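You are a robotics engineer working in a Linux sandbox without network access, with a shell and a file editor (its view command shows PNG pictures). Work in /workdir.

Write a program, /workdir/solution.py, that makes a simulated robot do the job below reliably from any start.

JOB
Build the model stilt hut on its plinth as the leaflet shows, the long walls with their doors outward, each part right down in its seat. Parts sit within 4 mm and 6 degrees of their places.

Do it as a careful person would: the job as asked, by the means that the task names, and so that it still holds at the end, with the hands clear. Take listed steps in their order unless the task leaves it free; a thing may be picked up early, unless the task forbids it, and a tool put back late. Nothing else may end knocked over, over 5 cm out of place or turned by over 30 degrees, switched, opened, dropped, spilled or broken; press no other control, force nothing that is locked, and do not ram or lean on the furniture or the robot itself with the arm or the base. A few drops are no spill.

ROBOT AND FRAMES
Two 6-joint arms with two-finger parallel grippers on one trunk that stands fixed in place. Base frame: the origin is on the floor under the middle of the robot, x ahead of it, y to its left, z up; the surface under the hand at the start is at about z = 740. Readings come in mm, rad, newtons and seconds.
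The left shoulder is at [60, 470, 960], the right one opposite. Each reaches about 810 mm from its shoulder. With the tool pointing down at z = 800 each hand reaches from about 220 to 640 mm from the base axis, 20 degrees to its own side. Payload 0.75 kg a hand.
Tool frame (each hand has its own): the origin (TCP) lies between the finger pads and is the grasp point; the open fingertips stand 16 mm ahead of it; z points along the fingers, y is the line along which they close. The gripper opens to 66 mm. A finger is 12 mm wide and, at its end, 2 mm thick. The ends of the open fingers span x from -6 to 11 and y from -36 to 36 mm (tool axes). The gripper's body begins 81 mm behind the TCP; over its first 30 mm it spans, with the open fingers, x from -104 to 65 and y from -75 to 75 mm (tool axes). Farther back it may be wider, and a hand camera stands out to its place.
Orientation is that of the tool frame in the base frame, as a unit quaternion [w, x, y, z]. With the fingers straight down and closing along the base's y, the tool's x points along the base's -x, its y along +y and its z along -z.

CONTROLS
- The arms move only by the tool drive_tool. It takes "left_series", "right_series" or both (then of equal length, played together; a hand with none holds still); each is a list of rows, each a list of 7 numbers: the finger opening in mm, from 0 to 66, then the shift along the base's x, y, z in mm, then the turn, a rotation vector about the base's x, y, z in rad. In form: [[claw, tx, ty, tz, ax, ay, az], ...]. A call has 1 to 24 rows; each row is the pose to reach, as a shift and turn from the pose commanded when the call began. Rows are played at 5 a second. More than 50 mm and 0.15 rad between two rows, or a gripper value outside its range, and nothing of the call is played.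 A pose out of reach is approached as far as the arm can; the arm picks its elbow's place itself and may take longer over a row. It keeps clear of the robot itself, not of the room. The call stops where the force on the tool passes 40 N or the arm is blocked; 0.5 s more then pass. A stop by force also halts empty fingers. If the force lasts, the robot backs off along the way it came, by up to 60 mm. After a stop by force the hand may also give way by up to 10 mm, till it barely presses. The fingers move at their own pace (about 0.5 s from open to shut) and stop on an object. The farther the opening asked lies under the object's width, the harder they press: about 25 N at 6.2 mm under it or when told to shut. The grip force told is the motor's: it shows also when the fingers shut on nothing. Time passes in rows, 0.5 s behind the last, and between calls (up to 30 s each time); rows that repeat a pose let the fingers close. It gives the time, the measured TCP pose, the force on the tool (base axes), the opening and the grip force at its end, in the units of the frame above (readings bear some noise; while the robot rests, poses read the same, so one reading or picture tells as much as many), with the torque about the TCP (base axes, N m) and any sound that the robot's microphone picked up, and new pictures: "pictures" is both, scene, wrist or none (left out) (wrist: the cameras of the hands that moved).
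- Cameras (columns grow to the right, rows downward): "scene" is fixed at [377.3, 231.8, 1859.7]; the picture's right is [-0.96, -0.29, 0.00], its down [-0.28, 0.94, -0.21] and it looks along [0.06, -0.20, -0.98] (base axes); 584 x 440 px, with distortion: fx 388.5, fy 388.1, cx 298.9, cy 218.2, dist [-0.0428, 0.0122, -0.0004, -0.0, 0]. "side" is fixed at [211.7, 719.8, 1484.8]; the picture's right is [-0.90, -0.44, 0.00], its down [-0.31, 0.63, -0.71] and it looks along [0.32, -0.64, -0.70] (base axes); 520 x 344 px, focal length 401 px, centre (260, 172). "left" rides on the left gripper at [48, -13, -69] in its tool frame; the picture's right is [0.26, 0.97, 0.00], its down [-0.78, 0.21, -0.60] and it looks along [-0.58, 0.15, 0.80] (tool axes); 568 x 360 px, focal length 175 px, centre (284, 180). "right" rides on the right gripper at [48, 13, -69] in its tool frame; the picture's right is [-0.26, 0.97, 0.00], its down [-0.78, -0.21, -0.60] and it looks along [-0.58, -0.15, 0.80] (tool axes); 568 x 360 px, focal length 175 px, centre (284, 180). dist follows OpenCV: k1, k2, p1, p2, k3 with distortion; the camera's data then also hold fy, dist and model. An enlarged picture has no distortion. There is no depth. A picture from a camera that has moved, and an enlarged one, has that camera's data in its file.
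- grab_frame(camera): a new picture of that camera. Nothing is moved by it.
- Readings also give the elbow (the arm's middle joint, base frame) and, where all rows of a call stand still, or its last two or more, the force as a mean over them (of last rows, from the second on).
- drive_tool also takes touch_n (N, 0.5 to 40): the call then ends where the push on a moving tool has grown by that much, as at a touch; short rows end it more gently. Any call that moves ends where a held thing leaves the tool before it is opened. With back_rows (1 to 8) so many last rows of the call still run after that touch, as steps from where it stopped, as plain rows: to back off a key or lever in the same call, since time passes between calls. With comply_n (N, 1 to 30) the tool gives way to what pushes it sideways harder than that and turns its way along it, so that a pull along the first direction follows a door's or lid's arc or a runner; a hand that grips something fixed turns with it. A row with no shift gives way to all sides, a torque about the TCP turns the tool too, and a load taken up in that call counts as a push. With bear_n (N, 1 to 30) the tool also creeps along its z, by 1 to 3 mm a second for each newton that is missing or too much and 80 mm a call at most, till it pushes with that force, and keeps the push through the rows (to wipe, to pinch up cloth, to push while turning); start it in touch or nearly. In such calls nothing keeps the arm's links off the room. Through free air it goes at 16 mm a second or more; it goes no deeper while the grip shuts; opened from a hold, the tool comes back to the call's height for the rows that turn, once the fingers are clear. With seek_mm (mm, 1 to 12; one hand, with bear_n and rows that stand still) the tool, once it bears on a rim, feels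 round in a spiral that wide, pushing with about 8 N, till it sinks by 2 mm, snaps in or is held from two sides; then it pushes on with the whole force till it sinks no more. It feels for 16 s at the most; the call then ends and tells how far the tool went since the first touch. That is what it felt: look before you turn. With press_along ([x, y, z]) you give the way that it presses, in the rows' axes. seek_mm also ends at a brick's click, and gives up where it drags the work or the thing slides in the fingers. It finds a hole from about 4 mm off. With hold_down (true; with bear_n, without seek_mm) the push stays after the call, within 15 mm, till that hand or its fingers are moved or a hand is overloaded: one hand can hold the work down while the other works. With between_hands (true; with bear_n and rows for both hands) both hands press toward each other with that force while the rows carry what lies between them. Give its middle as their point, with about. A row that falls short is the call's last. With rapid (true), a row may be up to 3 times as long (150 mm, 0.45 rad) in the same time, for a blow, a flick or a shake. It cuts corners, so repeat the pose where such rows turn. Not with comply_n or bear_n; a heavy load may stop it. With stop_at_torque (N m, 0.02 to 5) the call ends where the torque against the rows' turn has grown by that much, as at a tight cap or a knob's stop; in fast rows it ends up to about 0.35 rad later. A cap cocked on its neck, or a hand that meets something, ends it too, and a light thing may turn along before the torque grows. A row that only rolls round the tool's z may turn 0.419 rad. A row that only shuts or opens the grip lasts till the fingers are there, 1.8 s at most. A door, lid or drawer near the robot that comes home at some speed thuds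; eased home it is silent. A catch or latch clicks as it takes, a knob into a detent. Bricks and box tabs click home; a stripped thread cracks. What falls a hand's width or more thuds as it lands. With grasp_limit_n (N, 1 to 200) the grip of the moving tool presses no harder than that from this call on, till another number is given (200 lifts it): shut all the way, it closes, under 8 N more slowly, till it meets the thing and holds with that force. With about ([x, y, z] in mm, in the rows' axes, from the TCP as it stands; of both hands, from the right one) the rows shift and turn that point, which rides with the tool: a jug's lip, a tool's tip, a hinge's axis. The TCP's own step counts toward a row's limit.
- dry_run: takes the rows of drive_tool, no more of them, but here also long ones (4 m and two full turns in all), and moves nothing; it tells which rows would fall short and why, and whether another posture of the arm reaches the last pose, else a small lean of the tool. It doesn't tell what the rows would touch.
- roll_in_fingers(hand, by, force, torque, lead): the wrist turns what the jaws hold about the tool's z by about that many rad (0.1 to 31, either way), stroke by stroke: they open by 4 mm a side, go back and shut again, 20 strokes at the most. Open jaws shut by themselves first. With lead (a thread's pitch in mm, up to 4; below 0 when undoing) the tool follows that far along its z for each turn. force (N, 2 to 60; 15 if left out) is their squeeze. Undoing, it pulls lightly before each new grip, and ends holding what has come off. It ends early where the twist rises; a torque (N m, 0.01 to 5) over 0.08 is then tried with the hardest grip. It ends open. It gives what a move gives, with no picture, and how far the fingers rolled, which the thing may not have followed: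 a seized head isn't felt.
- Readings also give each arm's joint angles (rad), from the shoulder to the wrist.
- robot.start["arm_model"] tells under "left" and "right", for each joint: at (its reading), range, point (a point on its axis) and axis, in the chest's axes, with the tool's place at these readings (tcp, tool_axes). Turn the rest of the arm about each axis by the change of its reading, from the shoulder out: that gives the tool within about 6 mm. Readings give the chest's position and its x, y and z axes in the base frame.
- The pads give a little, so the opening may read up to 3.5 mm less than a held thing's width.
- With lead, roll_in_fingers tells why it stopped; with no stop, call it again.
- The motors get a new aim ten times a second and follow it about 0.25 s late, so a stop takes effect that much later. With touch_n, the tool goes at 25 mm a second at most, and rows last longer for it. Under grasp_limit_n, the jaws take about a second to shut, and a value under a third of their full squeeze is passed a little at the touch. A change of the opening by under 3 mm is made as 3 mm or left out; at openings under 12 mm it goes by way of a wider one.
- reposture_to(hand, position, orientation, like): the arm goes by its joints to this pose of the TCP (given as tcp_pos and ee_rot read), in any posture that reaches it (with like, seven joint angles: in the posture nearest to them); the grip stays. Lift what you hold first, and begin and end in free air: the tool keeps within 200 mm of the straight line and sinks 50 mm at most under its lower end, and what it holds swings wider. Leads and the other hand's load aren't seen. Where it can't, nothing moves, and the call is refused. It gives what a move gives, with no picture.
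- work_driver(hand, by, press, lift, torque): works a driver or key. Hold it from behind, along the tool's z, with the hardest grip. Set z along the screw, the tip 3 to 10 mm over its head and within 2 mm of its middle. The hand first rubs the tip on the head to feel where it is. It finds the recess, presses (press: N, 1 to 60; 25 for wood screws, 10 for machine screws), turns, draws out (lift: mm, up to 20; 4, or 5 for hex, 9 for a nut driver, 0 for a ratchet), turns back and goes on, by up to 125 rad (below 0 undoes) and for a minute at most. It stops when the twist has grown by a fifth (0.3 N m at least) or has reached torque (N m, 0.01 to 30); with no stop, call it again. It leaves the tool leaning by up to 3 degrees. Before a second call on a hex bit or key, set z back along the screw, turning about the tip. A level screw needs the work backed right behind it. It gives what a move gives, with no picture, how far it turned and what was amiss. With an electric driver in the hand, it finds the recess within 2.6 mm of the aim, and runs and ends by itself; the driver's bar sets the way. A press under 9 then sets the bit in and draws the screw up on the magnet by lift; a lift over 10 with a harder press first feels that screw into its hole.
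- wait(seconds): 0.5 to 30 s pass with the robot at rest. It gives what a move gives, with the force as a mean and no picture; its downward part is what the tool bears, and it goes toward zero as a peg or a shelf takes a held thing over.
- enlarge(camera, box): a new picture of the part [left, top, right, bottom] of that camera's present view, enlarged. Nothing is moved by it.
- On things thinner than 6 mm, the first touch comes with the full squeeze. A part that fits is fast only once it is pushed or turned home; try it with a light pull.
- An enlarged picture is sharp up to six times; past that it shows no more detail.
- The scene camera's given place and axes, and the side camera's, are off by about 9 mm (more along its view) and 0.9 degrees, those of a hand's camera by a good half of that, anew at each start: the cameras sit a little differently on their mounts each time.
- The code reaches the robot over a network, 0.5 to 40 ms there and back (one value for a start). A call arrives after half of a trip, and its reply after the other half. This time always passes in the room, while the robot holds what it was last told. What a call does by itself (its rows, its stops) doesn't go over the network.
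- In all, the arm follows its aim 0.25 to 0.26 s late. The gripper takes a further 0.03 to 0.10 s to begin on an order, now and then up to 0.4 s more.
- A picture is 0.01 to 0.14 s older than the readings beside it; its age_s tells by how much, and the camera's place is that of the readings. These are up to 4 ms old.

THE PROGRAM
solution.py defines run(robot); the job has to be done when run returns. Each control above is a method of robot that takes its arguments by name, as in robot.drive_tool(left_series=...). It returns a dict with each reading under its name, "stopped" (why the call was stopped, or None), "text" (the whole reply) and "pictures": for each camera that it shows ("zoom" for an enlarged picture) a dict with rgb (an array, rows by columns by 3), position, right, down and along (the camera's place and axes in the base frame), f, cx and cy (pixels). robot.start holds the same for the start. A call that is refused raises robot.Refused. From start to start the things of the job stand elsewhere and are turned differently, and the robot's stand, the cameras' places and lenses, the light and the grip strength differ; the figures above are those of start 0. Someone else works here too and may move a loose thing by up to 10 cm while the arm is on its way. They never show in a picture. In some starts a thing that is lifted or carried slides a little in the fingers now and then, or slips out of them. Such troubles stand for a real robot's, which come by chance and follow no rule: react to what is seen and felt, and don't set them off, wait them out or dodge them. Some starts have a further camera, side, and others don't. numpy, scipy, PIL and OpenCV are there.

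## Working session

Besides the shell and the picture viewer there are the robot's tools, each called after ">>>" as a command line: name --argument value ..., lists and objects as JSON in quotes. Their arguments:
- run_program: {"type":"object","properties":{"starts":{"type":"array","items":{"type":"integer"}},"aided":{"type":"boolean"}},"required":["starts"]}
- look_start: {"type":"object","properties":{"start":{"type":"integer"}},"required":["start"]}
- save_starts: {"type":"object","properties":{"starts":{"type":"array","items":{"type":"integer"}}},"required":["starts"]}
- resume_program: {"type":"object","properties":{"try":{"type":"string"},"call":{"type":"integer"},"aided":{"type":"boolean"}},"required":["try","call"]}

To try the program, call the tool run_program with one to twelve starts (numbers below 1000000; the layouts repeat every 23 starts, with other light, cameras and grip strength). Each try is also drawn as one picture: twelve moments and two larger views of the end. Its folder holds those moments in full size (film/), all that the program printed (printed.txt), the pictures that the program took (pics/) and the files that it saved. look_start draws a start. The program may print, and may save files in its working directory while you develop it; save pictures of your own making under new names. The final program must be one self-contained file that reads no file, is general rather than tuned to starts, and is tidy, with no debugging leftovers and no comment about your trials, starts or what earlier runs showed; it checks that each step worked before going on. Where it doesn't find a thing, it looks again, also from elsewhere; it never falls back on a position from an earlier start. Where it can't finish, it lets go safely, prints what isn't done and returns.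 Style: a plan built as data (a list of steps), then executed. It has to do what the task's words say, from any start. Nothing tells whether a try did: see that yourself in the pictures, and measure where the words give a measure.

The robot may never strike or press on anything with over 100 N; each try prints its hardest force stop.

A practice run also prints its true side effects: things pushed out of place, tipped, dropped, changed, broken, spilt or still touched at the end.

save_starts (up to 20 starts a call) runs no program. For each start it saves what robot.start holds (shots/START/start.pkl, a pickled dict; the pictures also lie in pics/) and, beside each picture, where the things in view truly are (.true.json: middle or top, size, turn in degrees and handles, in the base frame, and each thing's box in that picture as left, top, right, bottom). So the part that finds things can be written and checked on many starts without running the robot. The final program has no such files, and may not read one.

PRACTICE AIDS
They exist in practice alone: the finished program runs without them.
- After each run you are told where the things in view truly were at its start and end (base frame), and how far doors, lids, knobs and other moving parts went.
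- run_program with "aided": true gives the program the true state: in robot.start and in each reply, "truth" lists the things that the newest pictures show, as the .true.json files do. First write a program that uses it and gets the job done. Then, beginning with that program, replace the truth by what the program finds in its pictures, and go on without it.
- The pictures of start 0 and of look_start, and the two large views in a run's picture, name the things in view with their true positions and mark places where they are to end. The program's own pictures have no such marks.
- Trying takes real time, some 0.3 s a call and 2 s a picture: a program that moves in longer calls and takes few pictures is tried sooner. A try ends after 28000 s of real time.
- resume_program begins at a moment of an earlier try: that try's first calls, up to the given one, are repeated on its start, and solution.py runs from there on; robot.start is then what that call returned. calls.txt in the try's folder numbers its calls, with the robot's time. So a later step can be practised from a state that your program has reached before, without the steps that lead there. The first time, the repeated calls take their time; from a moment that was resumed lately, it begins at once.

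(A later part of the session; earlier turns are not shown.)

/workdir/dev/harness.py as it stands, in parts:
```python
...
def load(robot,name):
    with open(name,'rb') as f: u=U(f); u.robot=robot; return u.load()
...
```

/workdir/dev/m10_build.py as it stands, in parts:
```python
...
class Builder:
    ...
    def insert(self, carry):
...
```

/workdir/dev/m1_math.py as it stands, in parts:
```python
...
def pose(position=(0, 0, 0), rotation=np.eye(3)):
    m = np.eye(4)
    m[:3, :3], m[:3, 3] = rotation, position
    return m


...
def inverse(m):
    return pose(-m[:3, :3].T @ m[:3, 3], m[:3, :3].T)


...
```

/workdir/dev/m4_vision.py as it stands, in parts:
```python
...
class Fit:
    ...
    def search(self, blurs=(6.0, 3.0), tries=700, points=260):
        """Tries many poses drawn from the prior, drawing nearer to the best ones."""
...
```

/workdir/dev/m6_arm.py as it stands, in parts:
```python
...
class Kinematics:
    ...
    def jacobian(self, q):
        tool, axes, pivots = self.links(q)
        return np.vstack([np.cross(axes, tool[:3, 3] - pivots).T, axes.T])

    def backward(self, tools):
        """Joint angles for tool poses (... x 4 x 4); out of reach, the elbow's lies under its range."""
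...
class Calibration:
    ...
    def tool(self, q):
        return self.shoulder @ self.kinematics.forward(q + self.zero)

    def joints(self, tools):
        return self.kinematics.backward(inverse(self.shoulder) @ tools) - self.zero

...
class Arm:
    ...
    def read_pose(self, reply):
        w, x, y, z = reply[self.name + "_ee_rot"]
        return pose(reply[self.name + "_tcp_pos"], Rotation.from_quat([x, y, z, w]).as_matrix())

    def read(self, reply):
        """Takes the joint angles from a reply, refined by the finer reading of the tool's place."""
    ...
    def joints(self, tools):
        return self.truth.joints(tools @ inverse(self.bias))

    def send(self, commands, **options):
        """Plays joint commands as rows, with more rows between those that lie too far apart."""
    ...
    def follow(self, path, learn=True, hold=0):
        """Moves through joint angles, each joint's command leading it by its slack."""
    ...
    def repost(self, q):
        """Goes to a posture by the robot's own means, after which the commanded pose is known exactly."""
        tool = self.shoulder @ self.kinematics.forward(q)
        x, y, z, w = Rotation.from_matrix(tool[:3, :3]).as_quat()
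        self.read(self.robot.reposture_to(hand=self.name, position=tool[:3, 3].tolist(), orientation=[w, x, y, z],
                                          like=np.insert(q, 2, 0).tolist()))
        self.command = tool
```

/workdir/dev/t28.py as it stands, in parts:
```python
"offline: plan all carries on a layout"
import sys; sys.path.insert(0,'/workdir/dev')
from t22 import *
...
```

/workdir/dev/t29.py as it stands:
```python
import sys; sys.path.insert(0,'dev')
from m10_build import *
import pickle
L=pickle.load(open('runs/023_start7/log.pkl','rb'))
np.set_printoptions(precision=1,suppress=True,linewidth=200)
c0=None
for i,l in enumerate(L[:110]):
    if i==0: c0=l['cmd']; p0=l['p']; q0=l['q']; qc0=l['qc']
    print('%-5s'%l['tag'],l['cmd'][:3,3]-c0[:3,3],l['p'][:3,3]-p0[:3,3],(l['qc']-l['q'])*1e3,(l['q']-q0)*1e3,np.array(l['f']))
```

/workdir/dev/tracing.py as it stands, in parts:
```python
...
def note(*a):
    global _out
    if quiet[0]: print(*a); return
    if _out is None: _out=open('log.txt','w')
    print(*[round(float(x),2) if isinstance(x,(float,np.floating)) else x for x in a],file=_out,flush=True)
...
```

```bash
cd /workdir; cat runs/025_start7/log.txt
```

```text
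mid [ 0.3  1.7 -0.9 -2.  -0.8  0.7] [ -0.3 -26.7  -6.1  -0.    0.8  -0.7] [-16.4   1.3  10.7  22.4  57.3  -5.4] [-16.1  28.   16.8  22.5  56.5  -4.6]
mid [-0.   0.2 10.3 -1.9 -4.9  6.2] [ -0.3 -27.  -16.4   1.9   5.8  -7. ] [-24.6   0.7  12.6  16.2  62.7  -3.7] [-24.3  27.7  29.   14.3  56.9   3.3]
q1+1 [ 0.3 -0.2  0.2 -0.3  3.3 -0.2] [ -0.7  -8.8 -16.6   2.2   2.5  -6.8] [ 17.5  -2.3  -9.5 -17.4 -42.3   0.8] [ 18.2   6.5   7.1 -19.6 -44.8   7.6]
q1-1 [-0.6 -0.  -1.8  1.7  0.3 -4. ] [ -0.  -26.8 -14.8   0.5   2.2  -2.8] [ -2.6  -8.5 -10.4 -45.  -24.7   4. ] [ -2.5  18.3   4.4 -45.5 -26.9   6.7]
q1+1 [ 0.2 -0.1 -0.9  2.2  3.8 -1.9] [ -0.2  -8.7 -13.9  -1.7  -1.6  -0.9] [ 32.2  -2.4 -12.4  -9.7 -57.1   4.8] [ 32.4   6.3   1.5  -8.  -55.5   5.6]
q1+1 [ 0.3 15.4 -2.5  0.1 -1.7  0.2] [ -0.5  -6.1 -11.4  -1.8   0.1  -1.1] [  6.    1.3  -4.5  -4.2 -30.5   3. ] [  6.5   7.4   6.9  -2.4 -30.6   4.1]
q1-1 [-0.   0.  -0.6  0.2  1.4  0.4] [ -0.5 -24.1 -10.8  -2.   -1.4  -1.4] [  7.9  -3.8  -3.9 -12.2  -9.5  -0.3] [  8.3  20.2   6.8 -10.3  -8.2   1.2]
q1-1 [-0.3 -3.7  0.6 -1.8 -0.   1.7] [ -0.2 -38.4 -11.4  -0.2  -1.3  -3.1] [-22.8  -4.9   7.3 -12.3  58.1  -3. ] [-22.6  33.5  18.7 -12.1  59.4   0.1]
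q1-1 [ -0.1 -19.9  -2.6   5.    2.1  -3.4] [ -0.1 -36.5  -8.8  -5.1  -3.4   0.3] [-28.5  -3.   13.8   6.8  80.9  -8. ] [-28.4  33.5  22.6  11.9  84.3  -8.3]
q1+1 [ 0.4 -0.6  1.5 -2.1 -0.1  0.3] [ -0.4 -17.9 -10.3  -3.   -3.3  -0. ] [ -0.4  -6.2  -6.2 -25.9 -10.8   1.1] [  0.   11.7   4.1 -22.9  -7.5   1.1]
q1+1 [-0.1  3.7  1.9  2.2 -1.2  1.1] [ -0.4  -3.6 -12.2  -5.2  -2.1  -1.1] [ 23.3  -2.4 -11.  -15.2 -49.8   0.6] [ 23.7   1.3   1.2 -10.  -47.7   1.7]
q1-1 [-0.  -0.3 -0.5  1.6  4.7 -3.3] [ -0.3 -21.4 -11.7  -6.7  -6.8   2.2] [ -0.2  -5.8  -4.  -22.3  -3.1   0.3] [  0.1  15.6   7.7 -15.6   3.6  -2. ]
q1+1 [-0.   0.7  3.3 -3.7 -9.  10.3] [ -0.3  -4.1 -15.   -3.    2.3  -8.1] [-9.   6.3  6.8 15.2 13.7 -4.6] [-8.6 10.4 21.8 18.2 11.5  3.5]
q1+1 [ 0.7 15.6  0.2 -2.5  0.4 -3. ] [ -1.1  -1.6 -15.2  -0.5   1.8  -5.1] [ 10.    4.6  -1.4   2.1 -25.1  -5.1] [ 11.1   6.2  13.8   2.6 -26.9  -0. ]
q1-1 [ -0.4   0.4 -13.6   3.   12.8  -4.9] [ -0.6 -20.1  -1.6  -3.5 -11.   -0.2] [ 15.9  -6.7 -14.1 -36.2 -51.7   1.8] [ 16.5  13.4 -12.5 -32.7 -40.7   1.9]
q1-1 [ 0.  -0.1 -0.8 -0.1 -1.6 -6.8] [ -0.6 -38.   -0.8  -3.5  -9.3   6.6] [ -2.3  -7.4  -3.6 -19.6   4.2   1.3] [ -1.7  30.7  -2.8 -16.1  13.5  -5.3]
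q1-1 [ -0.5 -14.9   0.6   4.2  -5.6   0. ] [ -0.2 -41.1  -1.4  -7.6  -3.7   6.6] [-36.9  -1.8  15.3   6.7  88.7  -5.8] [-36.7  39.3  16.7  14.3  92.4 -12.4]
q1+1 [  0.1  -1.   17.2  -5.4 -12.6   9.6] [ -0.3 -22.1 -18.6  -2.2   8.9  -3. ] [-26.5   2.1  13.4  14.6  63.6  -5.2] [-26.2  24.1  32.   16.7  54.8  -2.1]
q2+1 [-0.  -0.7  2.2  1.   1.8 -1.8] [ -0.2 -21.4 -12.7  -3.1   7.   -1.2] [-20.1   1.2   9.6  21.   48.3   3.2] [-19.8  22.6  22.3  24.1  41.3   4.5]
q2-1 [ 0.2  0.2 -3.2 -0.2  3.6 -1.1] [ -0.5 -21.6 -17.5  -2.9   3.4  -0.1] [-10.9  -6.4  -9.2 -44.2 -23.4   4.8] [-10.4  15.2   8.3 -41.3 -26.8   4.9]
q2+1 [ 0.1 -0.5  1.  -0.   1.3 -2. ] [ -0.6 -21.1 -10.5  -2.9   2.1   1.9] [ 2.8 -3.5 -2.7 -4.5 -0.2  1.9] [ 3.4 17.6  7.7 -1.6 -2.3 -0.1]
q2+1 [-0.3 -0.1  7.6  0.5 -4.4  2.2] [ -0.2 -21.  -10.1  -3.4   6.5  -0.2] [ -3.3  -2.5  -1.6 -15.3   3.4  -2.1] [ -3.1  18.5   8.5 -11.9  -3.1  -1.9]
q2-1 [ 0.2 -0.  -5.4  1.7  6.4 -6.3] [ -0.4 -21.  -12.7  -5.    0.1   6.1] [-13.6  -1.2  -0.1 -19.1   1.7  -2. ] [-13.2  19.7  12.6 -14.1   1.6  -8.1]
q2-1 [-0.4 -0.2 -3.9 -0.1 -1.7  0.2] [ -0.  -20.8 -16.8  -4.9   1.8   5.9] [  1.2  -3.8  -1.  -15.8   3.1  -4.4] [  1.2  17.   15.8 -10.9   1.3 -10.3]
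q2-1 [  0.2   0.5 -16.8   0.2   7.1   2.1] [ -0.2 -21.3  -8.   -5.1  -5.3   3.8] [ -8.3  -4.1  -6.6 -38.3 -22.4  -1.8] [ -8.1  17.2   1.4 -33.2 -17.1  -5.6]
q2+1 [-0.1 -0.2  4.8 -0.3 -5.3  1.7] [ -0.  -21.1  -4.8  -4.8   0.    2.1] [-2.9  2.3  5.6 22.3 25.9  1.1] [-2.8 23.4 10.4 27.1 25.8 -1. ]
q4+1 [-0.   0.1  0.   0.  -0.1  0. ] [ -0.  -21.3  -4.8  -4.8   6.1   2.1] [-20.6   0.5   8.    6.6  43.8  -0.4] [-20.6  21.7  12.8  11.4  37.8  -2.5]
q4-1 [ 0.1  0.   0.3 -0.2  0.4 -0.1] [ -0.1 -21.3  -5.   -4.6  -0.3   2.1] [-18.6   1.8   7.6   7.9  37.7  -0.9] [-18.5  23.1  12.7  12.5  38.1  -3.1]
q4+1 [-0.1 -0.5  1.4 -0.1 -0.4  0.1] [ -0.  -20.8  -6.4  -4.6   6.    2.1] [-21.    3.5  10.7  20.4  47.4  -1. ] [-20.9  24.3  17.1  25.   41.4  -3.1]
q4+1 [ 0.1 -0.6  0.4  0.3 12.6  0.1] [ -0.1 -20.2  -6.9  -4.9  -0.6   1.9] [-10.4  -1.8   1.6   3.1  19.6   7.9] [-10.3  18.4   8.5   7.9  20.2   6. ]
q4-1 [ 0.1  0.2 -0.2 -1.6 -2.5  3.2] [ -0.2 -20.4  -6.6  -3.3  -4.1  -1.3] [-19.3   2.6   7.6   5.6  30.4  -1.5] [-19.2  23.   14.2   8.9  34.5  -0.2]
q4-1 [  0.   -0.    3.7   0.1 -10.2  -0.1] [ -0.2 -20.3 -10.4  -3.4   0.1  -1.2] [-26.3   4.7  13.5  19.6  56.2  -5.1] [-26.1  25.1  23.8  23.   56.1  -3.9]
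q4-1 [ 0.  -0.1 -0.  -0.   0.1 -0. ] [ -0.2 -20.2 -10.4  -3.3  -5.9  -1.2] [ -2.7  -2.1  -2.1 -22.   -4.8  -4.8] [ -2.5  18.1   8.2 -18.6   1.1  -3.6]
q4+1 [0. 0. 0. 0. 0. 0.] [ -0.2 -20.2 -10.4  -3.3   0.1  -1.2] [-26.    3.2   9.8   4.   40.9  -5.6] [-25.8  23.4  20.1   7.4  40.8  -4.4]
q3+1 [ 0.  -0.  -0.1  9.   0.1 -0.8] [ -0.2 -20.2 -10.2  -6.4   0.   -0.4] [ 2.4 -3.1 -3.4 -5.8 -5.2  7.9] [ 2.6 17.1  6.9  0.6 -5.2  8.3]
q3-1 [-0.2 -0.  -2.  -2.2  5.2 -2.3] [ -0.  -20.1  -8.2 -10.2  -5.2   1.9] [ 22.4  -6.4 -12.6 -42.  -45.9  -4.8] [ 22.4  13.7  -4.4 -31.9 -40.7  -6.7]
q3+1 [ 0.2 -0.1 -0.4 -1.3 -3.5  2. ] [ -0.2 -20.   -7.9  -2.9  -1.7  -0. ] [ -8.3  -0.7   1.2 -15.3   8.2  -4.6] [ -8.   19.3   9.  -12.4   9.9  -4.5]
q3+1 [-0.  -0.1 -0.1 10.2 -0.1 -0. ] [ -0.2 -19.8  -7.7  -7.   -1.6  -0. ] [-6.7 -0.8  0.5  4.7  4.9  4.6] [-6.5 19.   8.2 11.8  6.5  4.6]
q3-1 [ 0.1 -0.2 -1.  -3.   5.2 -0.1] [ -0.3 -19.6  -6.7 -10.   -6.8   0.1] [ 12.5  -2.9  -8.7 -35.1 -34.7  -7.3] [ 12.8  16.7  -2.  -25.1 -27.9  -7.4]
q3-1 [-0.2  0.3  3.  -7.4 -8.9 -0.1] [ -0.1 -19.9  -9.7  -8.6   2.1   0.2] [-24.3   3.6  12.9  14.4  54.9  -9.7] [-24.2  23.5  22.7  23.   52.7  -9.9]
q3-1 [ 0.  -0.5  0.5 -5.7  2.5  0. ] [ -0.1 -19.4 -10.2  -8.9  -0.4   0.2] [ 10.5  -1.9  -2.2 -10.5  -3.5  -6.5] [10.6 17.5  8.  -1.5 -3.1 -6.7]
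q3+1 [-0.3  0.3 -2.1  0.3  4.8  0. ] [  0.2 -19.7  -8.1  -3.2  -5.1   0.2] [ 11.7  -5.9 -10.7 -46.8 -36.1  -7.3] [ 11.5  13.9  -2.6 -43.6 -31.   -7.5]
q0+1 [ 3.6 -0.5  0.5 -1.3  0.6  1.2] [  0.6 -19.3  -8.6  -1.9  -5.8  -1. ] [ 25.9  -2.6  -6.1 -10.8 -23.2  -3.1] [ 25.3  16.7   2.5  -8.9 -17.5  -2.1]
q0-1 [-0.1 -0.  -0.2 -0.1 -0.1 -0. ] [ -3.3 -19.2  -8.4  -1.9  -5.7  -1. ] [ 10.3  -0.3  -2.2  -8.1 -13.2  -5.8] [13.5 18.9  6.2 -6.2 -7.6 -4.8]
q0+1 [ 0.  -0.1 -0.  -0.   0.1 -0. ] [  0.7 -19.1  -8.4  -1.8  -5.7  -1. ] [  3.6  -0.4  -4.5 -23.8 -20.3  -3.8] [  2.9  18.6   3.9 -21.9 -14.6  -2.8]
q0+1 [ 3.5  0.3 -0.8  0.   1.2 -1. ] [  1.2 -19.4  -7.6  -1.9  -6.9   0.1] [ 22.4  -3.8  -8.6  -9.7 -32.9  -1.1] [ 21.2  15.6  -1.   -7.8 -26.   -1.1]
q0-1 [ 0.   0.2 -3.1  1.3 -0.2 -5.8] [ -2.8 -19.6  -4.6  -3.2  -6.7   5.9] [ 23.9  -5.6 -12.6 -29.2 -48.8   0.3] [ 26.7  13.9  -8.  -26.1 -42.1  -5.6]
q0-1 [-2.   0.4 -1.3 -1.5 -1.5  5.8] [ -4.8 -20.   -3.3  -1.6  -5.2   0.1] [  2.7  -3.3  -6.8 -20.3 -25.3   1.6] [  7.5  16.7  -3.4 -18.6 -20.1   1.5]
q0-1 [-6.4 -0.3  0.1  0.5 -1.7 -5.6] [ -2.4 -19.7  -3.4  -2.1  -3.5   5.7] [ 2.1  2.6  6.9 42.4 24.6  4.2] [ 4.6 22.3 10.3 44.5 28.2 -1.5]
q0+1 [ 0.2 -0.1 -0.2 -0.3  1.6  1.6] [  1.4 -19.5  -3.2  -1.8  -5.1   4.1] [ 23.2  -2.8  -9.4  -7.3 -39.7   4.5] [ 21.8  16.7  -6.2  -5.5 -34.6   0.3]
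```

```bash
cd /workdir; sed -i 's/L\[:110\]/L[110:]/' dev/t29.py; python3 dev/t29.py | (head -22; echo; tail -32)
```

```text
zero  [0. 0. 0.] [0. 0. 0.] [  0.1  -7.2 -14.9  -3.4   0.3  -0.7] [0. 0. 0. 0. 0. 0.] [-9.7 10.3  0.2]
zero  [0. 0. 0.] [0.1 0.  0. ] [  0.2  -7.8 -13.7  -3.5  -0.3  -0.6] [-0.1  0.6 -1.2  0.1  0.5 -0.1] [-8.7 10.1  1. ]
zero  [0. 0. 0.] [ 0.1 -0.1  0. ] [  0.1  -7.9 -13.6  -3.5  -0.1  -0.6] [-0.   0.7 -1.3  0.1  0.4 -0.1] [-9.2 11.   0.3]
zero  [0. 0. 0.] [ 0.2 -0.2  0. ] [  0.1  -8.1 -13.3  -3.4   0.1  -0.6] [-0.   0.8 -1.5  0.1  0.1 -0.1] [-8.8 10.1  1.3]
zero  [0. 0. 0.] [ 0.2 -0.2  0. ] [  0.1  -8.3 -13.1  -3.4   0.   -0.6] [-0.   1.  -1.8 -0.   0.2 -0.1] [-7.5  9.9  0.7]
zero  [0. 0. 0.] [ 0.1 -0.2  0.1] [ -0.   -8.  -13.2  -3.4  -0.2  -0.6] [ 0.1  0.8 -1.7  0.   0.4 -0.1] [-7.7  9.8  0.1]
ax0   [1. 0. 0.] [ 0.7 -0.9 -0.6] [ -1.4  -8.9 -14.1  -2.3   2.   -3.4] [ 0.1  4.9 -6.7 -0.   0.2 -0. ] [-9.9 12.3 -0.7]
ax0   [2. 0. 0.] [ 0.8 -1.  -0.5] [ -2.8  -6.3 -18.7  -1.3   3.5  -6.1] [ 0.1  5.4 -8.   0.1  0.6 -0.1] [-9.9 10.7 -0.6]
ax0   [3. 0. 0.] [ 0.9 -1.  -0.5] [ -4.   -3.2 -24.6  -0.2   5.5  -8.8] [-0.   5.5 -8.2  0.   0.4 -0.1] [-8.  10.6 -0.2]
ax0   [4. 0. 0.] [ 2.5 -1.5  0.2] [ -4.   -3.5 -22.4   0.7   6.5  -8.2] [ -1.5   9.  -16.4   0.2   1.4  -3.5] [-10.1  13.2  -1. ]
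ax0   [5. 0. 0.] [ 3.5 -1.3  1.6] [ -4.2  -1.8 -21.    1.9   3.2  -7.5] [ -2.5  10.7 -23.9   0.1   6.7  -6.9] [-11.7  13.1  -0.4]
ax0   [6. 0. 0.] [ 5.  -2.   1.8] [ -3.8  -6.6 -11.   -1.5  -2.1  -0.8] [ -4.3  18.7 -40.1   4.5  14.  -16.4] [-11.2  12.   -0.4]
ax0   [7. 0. 0.] [ 5.6 -1.4  0.7] [ -3.6  -6.3 -14.4  -1.4  -1.5  -2. ] [ -5.9  21.8 -42.9   5.4  15.5 -17.9] [-10.9  12.4  -0.4]
ax0   [8. 0. 0.] [ 7.4 -2.   0.9] [-3.2 -8.7 -9.8 -1.7 -1.  -1.7] [ -7.7  27.6 -53.9   6.9  17.1 -21.1] [-11.6  13.9  -0.1]
ax0   [7. 0. 0.] [ 7.3 -1.8  0.4] [ -1.8 -12.1  -5.   -2.8  -2.9   1.1] [ -7.8  27.5 -52.4   6.8  16.9 -21.1] [ 2.4 -2.8  2.6]
ax0   [6. 0. 0.] [ 6.9 -1.9  0. ] [ -0.9 -15.4   0.1  -3.9  -4.    4.1] [ -7.3  27.6 -51.2   6.9  16.  -21.3] [ 3.7 -3.7  2.3]
ax0   [5. 0. 0.] [ 5.5 -0.4 -4.8] [  0.7 -18.6  -8.   -5.1  -0.3   3.7] [ -7.5  27.5 -36.9   7.   10.3 -18.1] [ 6.5 -7.6  1.1]
ax0   [4. 0. 0.] [ 5.5 -0.3 -4.9] [  2.2 -22.   -2.   -6.   -2.5   2.4] [ -7.6  27.6 -36.8   6.9  10.4 -14.1] [ 4.6 -6.1  0.5]
ax0   [3. 0. 0.] [ 5.5 -0.2 -4.9] [  3.5 -25.2   4.   -6.8  -4.8   5.3] [ -7.6  27.5 -36.7   6.6  10.7 -14.2] [ 5.  -5.5  1. ]
ax0   [2. 0. 0.] [ 4.2 -0.1 -6.9] [  3.2 -27.8   2.7  -6.4  -4.2   5.9] [ -5.9  26.9 -29.4   5.1   8.2 -12.1] [ 7.3 -9.5  0.4]
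ax0   [1. 0. 0.] [ 4.  -0.2 -6.9] [  4.3 -30.8   8.5  -7.5  -6.3   8.6] [ -5.6  26.8 -29.3   5.2   8.4 -12.1] [ 7.7 -7.9 -0.4]
ax0   [0. 0. 0.] [  1.8   1.6 -11.6] [  4.7 -32.9  -1.8  -7.1  -3.8   4.6] [ -4.6  25.6 -13.1   3.7   4.   -5.3] [ 10.1 -12.4  -1. ]

down  [8. 8. 5.] [ 7.6  7.9 -7.7] [ -0.7 -31.1  -9.2  -2.3  -0.3  -0.4] [-19.7  16.2  -8.3   7.7   1.1 -25.8] [ 10.3 -11.7  -1.1]
down  [8. 8. 2.] [ 7.7  7.5 -8.3] [ -0.6 -28.2  -7.2  -4.   -1.    0.7] [-19.8  15.5  -4.3   7.5  -5.7 -23. ] [  9.2 -11.4   0.2]
down  [ 8.  8. -1.] [ 8.1  7.  -8.1] [ -0.5 -25.9  -1.2  -5.5  -5.2   3. ] [-19.8  15.5  -4.4   7.1  -8.8 -21.3] [ 9.2 -9.   1.2]
down  [ 8.  8. -4.] [  7.6   7.2 -10.5] [ -0.9 -23.5  -3.6  -5.7  -5.4   4.5] [-19.5  15.6   3.5   5.5 -15.8 -18.8] [ 4.2 -3.8  0.2]
down  [ 8.  8. -7.] [  8.2   6.6 -10. ] [ -0.6 -20.6   1.7  -7.1  -7.8   5.9] [-19.7  15.2   3.7   5.  -20.6 -16.3] [ 6.  -5.9  0.8]
down  [  8.   8. -10.] [  8.3   6.5 -12.1] [ -0.6 -18.4   0.   -6.5  -5.7   5.3] [-19.7  15.6  10.6   2.4 -29.7 -11.7] [ 5.3 -6.7  1.8]
down  [  8.   8. -13.] [  8.8   6.  -12.4] [ -0.6 -15.1   1.7  -6.3  -5.4   4.6] [-19.7  15.   14.    0.2 -37.1  -7.2] [ 2.4 -4.2  2. ]
down  [  8.   8. -16.] [  7.6   6.9 -16.7] [ -1.1 -12.1  -7.9  -5.1  -1.9   1.6] [-19.2  14.8  28.5  -2.9 -47.5  -0.2] [ 3.2 -3.9  2.1]
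down  [  8.   8. -19.] [  8.1   6.6 -17.2] [ -1.  -10.3  -3.3  -5.8  -5.5   3.2] [-19.4  15.9  28.7  -4.3 -50.8   2.2] [-6.3  7.1  0.9]
down  [  8.   8. -22.] [  8.5   6.4 -18.9] [-0.7 -9.1 -1.8 -5.6 -5.3  4. ] [-19.6  17.7  31.7  -6.6 -57.8   5.2] [ 1.6 -1.2  3.8]
zero  [  8.   8. -22.] [  8.4   6.5 -19.1] [-0.8 -9.2 -2.1 -5.6 -5.5  4. ] [-19.6  17.8  32.   -6.5 -57.6   5.3] [ 2.  -2.   3.3]
zero  [  8.   8. -22.] [  8.4   6.5 -19.3] [-0.7 -9.5 -2.1 -5.6 -5.3  4. ] [-19.6  18.1  32.1  -6.5 -57.7   5.3] [ 1.1 -1.9  2.4]
zero  [  8.   8. -22.] [  8.4   6.5 -19.5] [ -0.8 -10.2  -1.6  -5.5  -5.8   4.1] [-19.6  18.8  31.5  -6.6 -57.3   5.2] [-2.5  2.1  1.7]
zero  [  8.   8. -22.] [  8.4   6.5 -19.7] [ -0.8 -10.5  -1.6  -5.6  -5.6   4. ] [-19.6  19.1  31.6  -6.6 -57.5   5.2] [-2.7  2.7  1.9]
zero  [  8.   8. -22.] [  8.4   6.5 -19.8] [ -0.8 -10.6  -1.6  -5.6  -5.6   4. ] [-19.6  19.3  31.6  -6.5 -57.5   5.2] [-1.9  3.2  1.7]
zero  [  8.   8. -22.] [  8.4   6.6 -19.9] [ -0.7 -10.7  -1.8  -5.6  -5.6   4. ] [-19.7  19.3  31.7  -6.5 -57.5   5.2] [-1.9  3.2  2.9]
up8   [  8.   8. -10.] [  7.3   8.6 -19. ] [ -0.8 -22.  -15.8   0.7   3.1  -4.4] [-19.5  19.3  26.4  -4.8 -38.5  -2.1] [-4.8  4.9 -2.7]
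dn8   [  8.   8. -22.] [  8.2   6.9 -21.3] [ -0.5 -10.5  -6.8  -5.   -1.7   2.5] [-19.8  19.1  36.7  -7.1 -61.4   6.8] [ 3.4 -3.7  3.6]
up8   [  8.   8. -10.] [  6.8   9.1 -20. ] [ -0.8 -22.1 -18.3   0.4   3.2  -4.7] [-19.6  19.3  28.9  -4.5 -38.7  -1.8] [-4.9  4.6 -2. ]
dn8   [  8.   8. -22.] [  8.5   6.5 -19.5] [ -0.9 -10.8  -0.4  -5.3  -7.1   2.5] [-19.5  19.4  30.3  -6.8 -56.    6.7] [ 2.3 -2.8  2.8]
up8   [  8.   8. -10.] [  7.5   8.3 -18.1] [ -0.5 -22.  -12.6  -1.2   1.3  -2.8] [-19.8  19.2  23.2  -3.  -36.7  -3.6] [-5.5  5.5 -2.5]
dn8   [  8.   8. -22.] [  8.1   6.8 -20.8] [ -0.7 -10.4  -5.3  -5.3  -3.3   2.2] [-19.6  19.   35.3  -6.8 -59.8   7.1] [ 2.6 -3.   2. ]
up8   [  8.   8. -10.] [  6.3   9.8 -22. ] [ -0.5 -22.  -24.7   0.6   6.3  -6.5] [-19.9  19.2  35.3  -4.7 -41.8   0. ] [-3.4  3.6 -4.4]
dn8   [  8.   8. -22.] [  8.    7.4 -21.1] [ -0.4 -10.5  -5.6  -5.1  -5.4   2.7] [-19.9  19.2  35.6  -7.  -57.7   6.6] [-3.1  3.4  1.8]
up8   [  8.   8. -10.] [  8.4   7.4 -15.3] [ -0.5 -22.   -4.3  -1.7  -2.3  -1.5] [-19.8  19.2  14.9  -2.4 -33.2  -4.9] [-6.5  7.9 -2.1]
dn8   [  8.   8. -22.] [  8.7   6.4 -19.7] [ -0.5 -10.8  -1.1  -5.7  -4.9   4. ] [-19.9  19.4  31.1  -6.4 -58.2   5.2] [ 1.9 -2.8  3.5]
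up8   [  8.   8. -10.] [  7.9   7.9 -17.3] [ -0.5 -22.4  -9.5  -1.2   0.8  -2.3] [-19.8  19.7  20.1  -2.9 -36.3  -4.2] [-4.6  6.1 -2. ]
dn8   [  8.   8. -22.] [  7.8   7.3 -23. ] [ -0.7 -10.7 -12.   -3.3   2.    0.4] [-19.7  19.3  42.   -8.8 -65.1   8.9] [ 2.8 -3.2  1.8]
up8   [  8.   8. -10.] [  7.3   9.1 -19.6] [ -0.3 -22.  -17.5   0.9   3.4  -6.4] [-20.   19.3  28.1  -5.  -38.9  -0. ] [-3.4  5.  -3. ]
dn8   [  8.   8. -22.] [  8.4   6.7 -20.3] [ -0.6 -11.2  -2.1  -5.6  -5.3   2.3] [-19.8  19.8  32.   -6.5 -57.8   6.9] [ 2.5 -2.7  1.8]
up8   [  8.   8. -10.] [  7.2   8.9 -19.4] [ -0.4 -22.  -17.1   0.4   4.2  -4.5] [-19.9  19.2  27.7  -4.5 -39.6  -2. ] [-5.   5.9 -2.3]
dn8   [  8.   8. -22.] [  9.    5.5 -18.8] [ -0.9 -10.9   1.4  -5.6  -3.3   6. ] [-19.4  19.6  28.6  -6.5 -59.8   3.3] [ 0.5 -0.9  3.1]
```

```bash
cd /workdir; cat > dev/t30.py <<'EOF'
import sys; sys.path.insert(0,'dev')
from m10_build import *
import pickle,re
L=pickle.load(open('runs/023_start7/log.pkl','rb'))
np.set_printoptions(precision=1,suppress=True,linewidth=200)
print(L[121]['text'][:900])
for l in L[116:130]:
    m=re.search(r'left_joint angles: \[(.*?)\]',l['text']); q=np.delete(np.array(m.group(1).split(','),float),2)
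    print((q-l['q'])*1e3)
EOF
python3 dev/t30.py
```

```text
t: 108.6
left_tcp_pos: [522.7, 47.1, 898.2]
left_ee_rot: [0.259, 0.002, 0.966, 0.003]
left_contact_force: [-11.2, 12.0, -0.4]
left_torque: [-0.1, -0.2, -0.11]
left_grip_width: 66.1
left_finger_force: 0.1
left_joint angles: [0.862, 0.831, 0.0, 0.899, -0.442, 1.1, 1.0]
left_elbow: [230.0, 271.0, 1118.0]
right_tcp_pos: [346.9, -61.4, 1021.6]
right_ee_rot: [-0.005, -0.002, 1.0, -0.007]
right_contact_force: [-0.5, -2.4, -0.2]
right_torque: [-0.02, -0.04, -0.02]
right_grip_width: 66.1
right_finger_force: 0.0
right_joint angles: [0.958, 0.538, 0.0, 0.918, 0.002, 1.703, 0.955]
right_elbow: [177.9, -302.0, 1186.9]
left joints allow a turn about the tool's z of: [4.014, -1.92]
chest position: [0.0, -0.1, 960.0]
chest axes: [[1.0, 0.0, 0.0], [0.0, 1.0, 0.0], [0.0, 0.0, 1.0]]
[ 0.1  0.6  0.2  0.1  0.2 -0.1]
[ 0.1  0.  -0.5  0.  -0.3 -0. ]
[ 0.2 -0.  -0.3  0.  -0.1 -0. ]
[ 0.7 -0.6 -0.1 -0.1 -0.1 -0.7]
[-0.3 -0.2  0.4  0.   0.6 -0.2]
[-0.5  0.8  0.6  0.6  0.3  0.3]
[-0.9 -0.3 -0.6 -0.4 -0.2 -0.2]
[-0.1  0.9  0.4  0.2  0.2 -0.1]
[-0.1  0.9  0.9  0.3  0.4 -0.1]
[-0.5  0.9 -0.3  0.2 -0.6  0.2]
[-0.3  1.   0.4  0.1  0.1 -0.1]
[-0.2  0.9  0.3  0.2 -0.1 -0.1]
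[-0.2  0.9  0.2  0.4 -0.4  0. ]
[-0.9 -0.4 -0.1 -0.   0.1 -0. ]
```

```bash
cd /workdir; cat > solution.py <<'EOF'
import sys; sys.path.insert(0,'/workdir/dev')
from m10_build import *
import pickle, kin0
def run(robot):
    b=Builder(robot); 
    for h in b.hands: h.repost(h.joints(h.parking))
    a=b.hands[0]; rng=np.random.default_rng(0); log=[]
    def go(tag,qc,n=2):
        q0=a.q; a.send([qc]*n); r=a.reply
        tau=a.kinematics.jacobian(a.q).T@np.r_[np.array(r['left_contact_force'])/1e3,r['left_torque']]
        log.append(dict(tag=tag,qc=qc.copy(),q=a.q.copy(),tau=tau,cmd=a.command.copy(),p=a.read_pose(r),f=r['left_contact_force'],m=r['left_torque']))
        note(tag,(a.q-q0)*1e3,(qc-a.q)*1e3,tau*10)
    np.set_printoptions(precision=1)
    for P in (kin0.tool([520,50,900],0,35),):
        q=a.truth.joints(P); a.follow(list(np.linspace(a.q,q,30)[1:]))
        qc=a.q+np.array([0,-.02,-.007,-.002,0,0])
        go('mid',qc); go('mid',qc); go('mid',qc)
        for j in (1,1,2,4,3,0):
            for d in (1,-1,1,1,-1,-1,-1,1):
                qc=qc.copy(); qc[j]+=d*[.004,.018,.008,.006,.006,.006][j]; go('q%d%+d'%(j,d),qc)
    pickle.dump(log,open('log.pkl','wb'))
EOF
```

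```text
(no output)
```

>>> run_program --starts '[7]'

```text
start 7: the program ran to its end; ended at 59 s after 55 calls; force stops 0; side effects: none; picture: runs/026_start7/film.png
truly, at the start (base frame, mm): hut plinth middle [492.0, 90.0, 755.0], turned -88.0 degrees; dark stilt middle [339.0, 299.0, 782.0], turned -91.0 degrees; dark stilt middle [338.0, 253.0, 782.0], turned -91.0 degrees; dark stilt middle [337.0, 207.0, 782.0], turned -91.0 degrees; dark stilt middle [336.0, 161.0, 782.0], turned -91.0 degrees; dark beam middle [435.0, 254.0, 754.0], turned -90.0 degrees; deck board middle [613.0, 409.0, 747.0], turned -161.0 degrees; long wall middle [322.0, -176.0, 768.0], turned 96.0 degrees; white end wall middle [452.0, -69.0, 764.0], turned -107.0 degrees; roof half middle [540.0, -147.0, 762.0], turned -83.0 degrees; white railing middle [346.0, -4.0, 756.0], turned 0.0 degrees; dark beam middle [454.0, 306.0, 754.0], turned -103.0 degrees; deck board middle [369.0, 484.0, 747.0], turned 88.0 degrees; long wall middle [277.0, -24.0, 768.0], turned -81.0 degrees; white end wall middle [427.0, -120.0, 764.0], turned -103.0 degrees; roof half middle [559.0, -257.0, 762.0], turned -162.0 degrees
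truly, at the end (base frame, mm): hut plinth middle [492.0, 90.0, 755.0], turned -88.0 degrees; dark stilt middle [339.0, 299.0, 782.0], turned -91.0 degrees; dark stilt middle [338.0, 253.0, 782.0], turned -91.0 degrees; dark stilt middle [337.0, 207.0, 782.0], turned -91.0 degrees; dark stilt middle [336.0, 161.0, 782.0], turned -91.0 degrees; dark beam middle [435.0, 254.0, 754.0], turned -90.0 degrees; deck board middle [613.0, 409.0, 747.0], turned -161.0 degrees; long wall middle [322.0, -176.0, 768.0], turned 96.0 degrees; white end wall middle [452.0, -69.0, 764.0], turned -107.0 degrees; roof half middle [540.0, -147.0, 762.0], turned -83.0 degrees; white railing middle [346.0, -4.0, 756.0], turned 0.0 degrees; dark beam middle [454.0, 306.0, 754.0], turned -103.0 degrees; deck board middle [369.0, 484.0, 747.0], turned 88.0 degrees; long wall middle [277.0, -24.0, 768.0], turned -81.0 degrees; white end wall middle [427.0, -120.0, 764.0], turned -103.0 degrees; roof half middle [559.0, -257.0, 762.0], turned -162.0 degrees
```

```bash
cd /workdir; head -36 runs/026_start7/log.txt
```

```text
mid [ 0.   0.6 -0.9 -1.7  1.2  0.5] [ -0.  -20.6  -6.1  -0.3  -1.2  -0.5] [-4.4  1.7  3.5 -0.3  1.4 -0.2]
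mid [ 0.  -0.1 -0.  -0.   0.1 -0. ] [ -0.  -20.5  -6.1  -0.3  -1.3  -0.5] [-0.5  4.1 -0.5 -0.1 -3.1 -0.2]
mid [0. 0. 0. 0. 0. 0.] [ -0.  -20.5  -6.1  -0.3  -1.3  -0.5] [-0.1  6.3  0.7  0.6 -2.8 -0.1]
q1+1 [ 0.1  3.8  0.6  1.9  4.1 -1.2] [-0.2 -6.2 -6.7 -2.2 -5.4  0.8] [-5.4  3.3 20.4  1.8 16.2 -0.3]
q1-1 [-0.2 -0.1  0.1 -0.   1.  -0. ] [  0.  -24.1  -6.8  -2.2  -6.3   0.8] [-7.6 17.1 22.   2.9 11.4  0. ]
q1+1 [-0.4  5.2 -0.7  0.1 -1.4  3. ] [  0.4 -11.3  -6.1  -2.3  -4.9  -2.2] [-9.5 12.  36.5  4.  26.  -0.3]
q1+1 [ 0.7 11.3  2.1  1.5 -3.5 -0.1] [-0.3 -4.6 -8.2 -3.8 -1.4 -2. ] [-2.9 -5.  12.6  0.3 11.9 -0.4]
q1-1 [-0.4  0.1  1.8  1.3 -0.3 -2. ] [  0.2 -22.7 -10.   -5.1  -1.1   0. ] [  7.7  -3.4 -26.4  -2.7 -20.7   0.3]
q1-1 [-0.3 -4.9  0.8 -1.1  2.7  0.1] [  0.4 -35.8 -10.8  -3.9  -3.8  -0.1] [ 14.3  15.2 -19.8   1.9 -24.1   0.7]
q1-1 [  0.2 -23.    4.5  -2.1  -5.2  -0. ] [  0.2 -30.8 -15.3  -1.9   1.4  -0.1] [ 12.4  14.8 -17.    1.5 -22.9   0.3]
q1+1 [-0.   0.4 -2.2  0.2  4.7  2.1] [  0.2 -13.2 -13.1  -2.   -3.3  -2.2] [-6.8  9.5 15.4  1.   9.5 -0.3]
q1+1 [ 0.2  6.   0.6  0.2 -3.6 -2.3] [  0.1  -1.2 -13.6  -2.3   0.3   0.2] [-5.5 -6.  12.6 -0.3 12.6 -0.6]
q1-1 [-0.   0.8 -1.   0.1  3.4  2.7] [  0.1 -19.9 -12.6  -2.3  -3.1  -2.5] [-3.5 14.8 15.8  2.9  7.  -0. ]
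q1+1 [ 0.8  5.3 -6.5  0.   2.3 -0.4] [-0.7 -7.3 -6.1 -2.3 -5.4 -2.1] [-8.  -2.3 15.5  0.3 15.7  0.1]
q1+1 [-0.4 16.3  0.4  3.4 -6.  -6.5] [-0.3 -5.6 -6.5 -5.7  0.5  4.4] [  0.3 -12.6  -2.1  -1.2   5.1  -0.2]
q1-1 [-0.2  0.  -0.1  1.5  1.8 -3.6] [ -0.1 -23.6  -6.4  -7.2  -1.3   8. ] [  9.3   1.3 -12.9   0.6 -11.2   0.2]
q1-1 [-0.  -6.3 10.3 -4.6 -8.2  7.1] [ -0.1 -35.4 -16.7  -2.6   6.9   0.9] [ 17.5  -1.6 -37.8  -1.8 -31.7   0. ]
q1-1 [ -0.1 -14.2  -0.2  -0.1   3.7  -0. ] [  0.  -39.2 -16.5  -2.4   3.2   0.9] [  6.6  24.4  -5.8   2.3 -16.9   0.4]
q1+1 [-0.  -1.8 -1.  -0.2  0.   1.4] [  0.1 -19.4 -15.5  -2.2   3.2  -0.5] [-2.  16.3 17.2  2.6  7.4 -0.6]
q2+1 [-0.1  0.   4.8 -0.2 -0.8  1.6] [  0.1 -19.4 -12.3  -2.1   4.   -2.1] [  8.3  -6.5 -21.5  -1.6 -15.   -0. ]
q2-1 [-0.1 -0.4 -8.4  0.3  3.9 -1.9] [  0.3 -19.1 -11.8  -2.4   0.1  -0.2] [-6.4  9.8 20.6  2.1 13.5 -0.3]
q2+1 [0. 0. 0. 0. 0. 0.] [  0.3 -19.1  -3.8  -2.4   0.1  -0.2] [ 4.4 -6.7 -9.4 -0.9 -5.4 -0.4]
q2+1 [ 0.4 -0.5 12.7 -0.2  0.1  0.2] [ -0.1 -18.6  -8.6  -2.2   0.   -0.4] [ 12.2 -10.2 -25.6  -1.8 -17.   -0. ]
q2-1 [-0.1 -0.1 -0.  -0.  -0.4 -0.3] [  0.  -18.5 -16.5  -2.2   0.4  -0. ] [ 2.8  9.9 13.1  3.4  6.5 -0.2]
q2-1 [-0.1  0.5 -5.9 -0.   0.3  0.5] [  0.1 -19.  -18.7  -2.1   0.1  -0.5] [-11.9  15.2  21.8   2.4  14.1   0.5]
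q2-1 [  0.2  -0.  -14.6   0.3   2.2   0.1] [ -0.1 -18.9 -12.   -2.4  -2.1  -0.6] [-5.8 13.9 26.   4.3 16.4  0.7]
q2+1 [ 0.1  0.  -0.  -0.  -0.3  1.7] [ -0.2 -19.   -4.   -2.4  -1.8  -2.3] [ 10.1  -7.5 -12.9  -0.1  -7.5  -0.2]
q4+1 [-0.2 -0.   1.2  1.9  5.3 -2.5] [ -0.1 -18.9  -5.2  -4.2  -1.    0.3] [-1.8  4.4  8.1  0.5  4.1 -0.1]
q4-1 [ 0.1 -0.2 -1.5  0.9  3.6 -2.7] [ -0.2 -18.7  -3.7  -5.2 -10.7   3. ] [-6.2 11.7 23.5  2.6 15.1 -0.2]
q4+1 [0. 0. 0. 0. 0. 0.] [ -0.2 -18.7  -3.7  -5.2  -4.7   3. ] [ 2.6 -1.7 -7.  -0.8 -5.2  0.2]
q4+1 [-0.2  0.1  7.1 -0.2 -3.9  2.1] [ -0.  -18.8 -10.7  -5.    5.2   0.9] [  6.8   0.9 -17.5  -0.7 -15.5   0.4]
q4-1 [-0.   0.1  0.   0.  -0.1  0. ] [ -0.  -18.9 -10.8  -5.   -0.8   0.8] [ -0.4  -5.1 -13.4  -1.9  -9.2   0.3]
q4-1 [-0.   0.1 -0.3 -1.1 -1.3  5. ] [ -0.  -19.  -10.5  -3.9  -5.5  -4.1] [-0.8 10.8 15.1  3.5  8.8  0.3]
q4-1 [ 0.  -0.1 -0.6  0.3 -7.3 -1.7] [ -0.1 -18.9  -9.9  -4.2  -4.2  -2.5] [-5.6  1.2 -0.7 -1.2  0.2  0. ]
q4+1 [ 0.   0.1  1.   0.  -2.2 -0.2] [ -0.1 -19.  -10.9  -4.2   4.   -2.3] [ 10.3  -7.5 -21.8  -0.8 -15.    0.5]
q3+1 [-0.1 -0.1  0.1 -0.   0.1 -0. ] [  0.  -18.9 -11.1   1.8   3.8  -2.3] [ 2.7 -0.4 -0.4  0.4 -1.4 -0.3]
```

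```bash
cd /workdir; cat > solution.py <<'EOF'
import sys; sys.path.insert(0,'/workdir/dev')
from m10_build import *
import pickle, kin0
def run(robot):
    b=Builder(robot); 
    for h in b.hands: h.repost(h.joints(h.parking))
    a=b.hands[0]; rng=np.random.default_rng(0)
    np.set_printoptions(precision=1)
    def go(rows,**k):
        c0=a.command.copy()
        r=robot.drive_tool(left_series=[[66.,*map(float,x)] for x in rows],**k)
        x=np.array(rows[-1],float); a.command=pose(c0[:3,3]+x[:3],rot(x[3:])@c0[:3,:3]); a.read(r)
        if r['stopped']: note(r['stopped'])
        return np.r_[(a.kinematics.backward(inverse(a.shoulder)@a.command)-a.q)*1e3,a.command[:3,3]-a.read_pose(r)[:3,3]]
    P=kin0.tool([520,50,930],0,30)
    for step,rows,hold,k in ((.4,1,0,{}),(1,1,0,{}),(2,1,0,{}),(4,1,0,{}),(4,4,0,{}),(4,1,4,{}),(4,1,0,dict(touch_n=30)),(4,1,0,dict(rapid=True))):
        a.follow(list(np.linspace(a.q,a.truth.joints(P),20)[1:]))
        go([[0,0,-5,0,0,0],[0,0,-10,0,0,0],[0,0,-20,0,0,0]])
        L=np.array([go([[0,0,-step*(i+1)/rows,0,0,0] for i in range(rows)]+[[0,0,-step,0,0,0]]*hold,**k) for n in range(16)])
        rad=L[:,6:8]@[.74,-.67]
        note(step,rows,hold,k,'q2',L[:,2],'\n   q4',L[:,4],'\n   rad',rad,'sd',np.std(np.diff(rad))/1.41,'z',np.std(np.diff(L[:,8]))/1.41)
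EOF
```

```text
(no output)
```

>>> run_program --starts '[7]'

```text
start 7: the program ran to its end; ended at 165 s after 146 calls; force stops 0; side effects: none; picture: runs/027_start7/film.png
truly, at the start (base frame, mm): hut plinth middle [492.0, 90.0, 755.0], turned -88.0 degrees; dark stilt middle [339.0, 299.0, 782.0], turned -91.0 degrees; dark stilt middle [338.0, 253.0, 782.0], turned -91.0 degrees; dark stilt middle [337.0, 207.0, 782.0], turned -91.0 degrees; dark stilt middle [336.0, 161.0, 782.0], turned -91.0 degrees; dark beam middle [435.0, 254.0, 754.0], turned -90.0 degrees; deck board middle [613.0, 409.0, 747.0], turned -161.0 degrees; long wall middle [322.0, -176.0, 768.0], turned 96.0 degrees; white end wall middle [452.0, -69.0, 764.0], turned -107.0 degrees; roof half middle [540.0, -147.0, 762.0], turned -83.0 degrees; white railing middle [346.0, -4.0, 756.0], turned 0.0 degrees; dark beam middle [454.0, 306.0, 754.0], turned -103.0 degrees; deck board middle [369.0, 484.0, 747.0], turned 88.0 degrees; long wall middle [277.0, -24.0, 768.0], turned -81.0 degrees; white end wall middle [427.0, -120.0, 764.0], turned -103.0 degrees; roof half middle [559.0, -257.0, 762.0], turned -162.0 degrees
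truly, at the end (base frame, mm): hut plinth middle [492.0, 90.0, 755.0], turned -88.0 degrees; dark stilt middle [339.0, 299.0, 782.0], turned -91.0 degrees; dark stilt middle [338.0, 253.0, 782.0], turned -91.0 degrees; dark stilt middle [337.0, 207.0, 782.0], turned -91.0 degrees; dark stilt middle [336.0, 161.0, 782.0], turned -91.0 degrees; dark beam middle [435.0, 254.0, 754.0], turned -90.0 degrees; deck board middle [613.0, 409.0, 747.0], turned -161.0 degrees; long wall middle [322.0, -176.0, 768.0], turned 96.0 degrees; white end wall middle [452.0, -69.0, 764.0], turned -107.0 degrees; roof half middle [540.0, -147.0, 762.0], turned -83.0 degrees; white railing middle [346.0, -4.0, 756.0], turned 0.0 degrees; dark beam middle [454.0, 306.0, 754.0], turned -103.0 degrees; deck board middle [369.0, 484.0, 747.0], turned 88.0 degrees; long wall middle [277.0, -24.0, 768.0], turned -81.0 degrees; white end wall middle [427.0, -120.0, 764.0], turned -103.0 degrees; roof half middle [559.0, -257.0, 762.0], turned -162.0 degrees
```

```bash
cd /workdir; cat runs/027_start7/log.txt
```

```text
0.4 1 0 {} q2 [-6.3 -5.7 -6.6 -7.1 -5.4 -4.5 -3.7 -2.9 -2.7 -2.1 -1.5 -7.1 -6.4 -5.3 -4.4 -3.3] 
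   q4 [-5.  -5.9 -3.7 -4.1 -4.8 -5.8 -6.7 -7.9 -7.5 -8.7 -9.7 -5.3 -6.4 -7.  -7.8 -8.5] 
   rad [2.7 2.8 2.5 2.6 2.6 2.6 2.6 2.6 2.5 2.6 2.7 3.1 3.1 3.2 3.1 3. ] sd 0.1 z 0.67
1 1 0 {} q2 [ -3.2  -6.4  -3.8  -1.4  -2.   -1.5  -2.1  -0.8  -3.7  -1.4  -0.9  -0.8  -9.   -8.6 -10.1  -8.1] 
   q4 [-4.6 -1.4 -3.8 -6.5 -6.3 -6.5 -5.9 -7.  -4.2 -6.7 -6.  -5.4 -1.3 -1.8 -0.2 -2.8] 
   rad [2.8 2.9 2.8 2.8 2.9 2.8 2.8 2.8 2.8 2.7 2.6 2.4 3.5 3.5 3.4 3.5] sd 0.2 z 0.58
2 1 0 {} q2 [ -6.   -1.2  -5.2 -12.3  -7.7  -8.1  -3.8  -6.6  -3.2   0.7   4.6   2.1   1.5   0.7   0.7   0.8] 
   q4 [-2.3 -6.  -4.2  0.9 -4.5 -1.  -3.2 -2.3 -5.7 -6.8 -9.4 -6.6 -7.1 -5.7 -6.4 -6. ] 
   rad [2.6 2.3 2.8 3.3 3.4 2.8 2.3 2.8 2.6 1.9 1.6 1.5 1.8 1.6 1.7 1.6] sd 0.27 z 0.81
4 1 0 {} q2 [-9.2 -9.1 -6.8 -4.1 -2.5 -2.3  1.3  1.9  3.1  3.6 -5.8 -1.8  1.  -1.8 -4.1 -3.1] 
   q4 [ 0.9  2.5  1.7 -0.9 -1.5 -1.  -2.9 -3.1 -5.  -6.  -1.2 -5.6 -4.9 -1.7 -0.7 -3.9] 
   rad [2.2 1.9 1.7 1.7 1.5 1.4 1.1 1.  1.1 1.1 2.3 2.5 1.4 1.7 1.9 2.2] sd 0.32 z 0.66
4 4 0 {} q2 [-8.  -4.8 -2.4 -2.   3.   5.1  3.6  2.2  5.8  8.2  2.9  1.9  3.4  3.2  5.1  1.7] 
   q4 [ -1.3  -3.3  -5.7  -3.8  -9.2 -11.  -10.1 -10.4 -11.1 -12.1  -9.7 -10.1 -12.   -8.7 -11.2  -8.5] 
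   rad [3.  2.8 2.8 2.2 2.1 2.1 2.1 2.3 1.6 1.2 1.9 2.2 2.5 1.7 1.8 2.1] sd 0.29 z 1.02
4 1 4 {} q2 [-16.5 -15.1  -6.6   0.2  -7.4  -4.2  -3.9   0.3  -1.    5.6   1.4  -8.1  -4.9   0.7   5.    1.8] 
   q4 [ 5.3  2.2 -1.7 -7.7 -4.  -6.  -6.  -5.4 -4.3 -9.1 -7.  -2.2 -4.3 -7.1 -8.9 -7.1] 
   rad [3.5 3.8 2.7 2.3 3.3 2.9 2.6 1.5 1.6 1.3 1.8 2.9 2.5 2.1 1.5 1.8] sd 0.44 z 1.18
4 1 0 {'touch_n': 30} q2 [15.  14.1  7.7  3.1  1.9  5.8  4.  10.6 10.9  3.3  3.5  3.4  3.4  6.1  7.4  4.4] 
   q4 [-15.  -15.  -10.9  -8.9 -10.1 -11.9 -11.3 -13.7 -13.3 -10.8 -11.6 -11.1 -11.3 -13.5 -13.4 -12.3] 
   rad [0.7 0.8 1.4 1.9 2.5 1.8 2.  1.1 0.9 2.  2.1 1.8 2.  1.8 1.5 2.1] sd 0.37 z 0.71
4 1 0 {'rapid': True} q2 [-20.1 -11.4  -9.4  -5.2  -1.2  -3.2  -7.3  -0.9  -7.6  -8.3  -8.3  -5.9 -12.8 -14.9 -14.2 -12.5] 
   q4 [10.3  4.   2.7 -0.1 -0.3 -1.   2.1 -2.8  0.7  1.2  1.4  0.4  2.4  5.4  5.4  4.2] 
   rad [3.3 2.8 2.6 2.1 1.2 1.7 1.8 1.2 2.  2.  2.  1.8 2.7 2.8 2.7 2.4] sd 0.33 z 1.16
```

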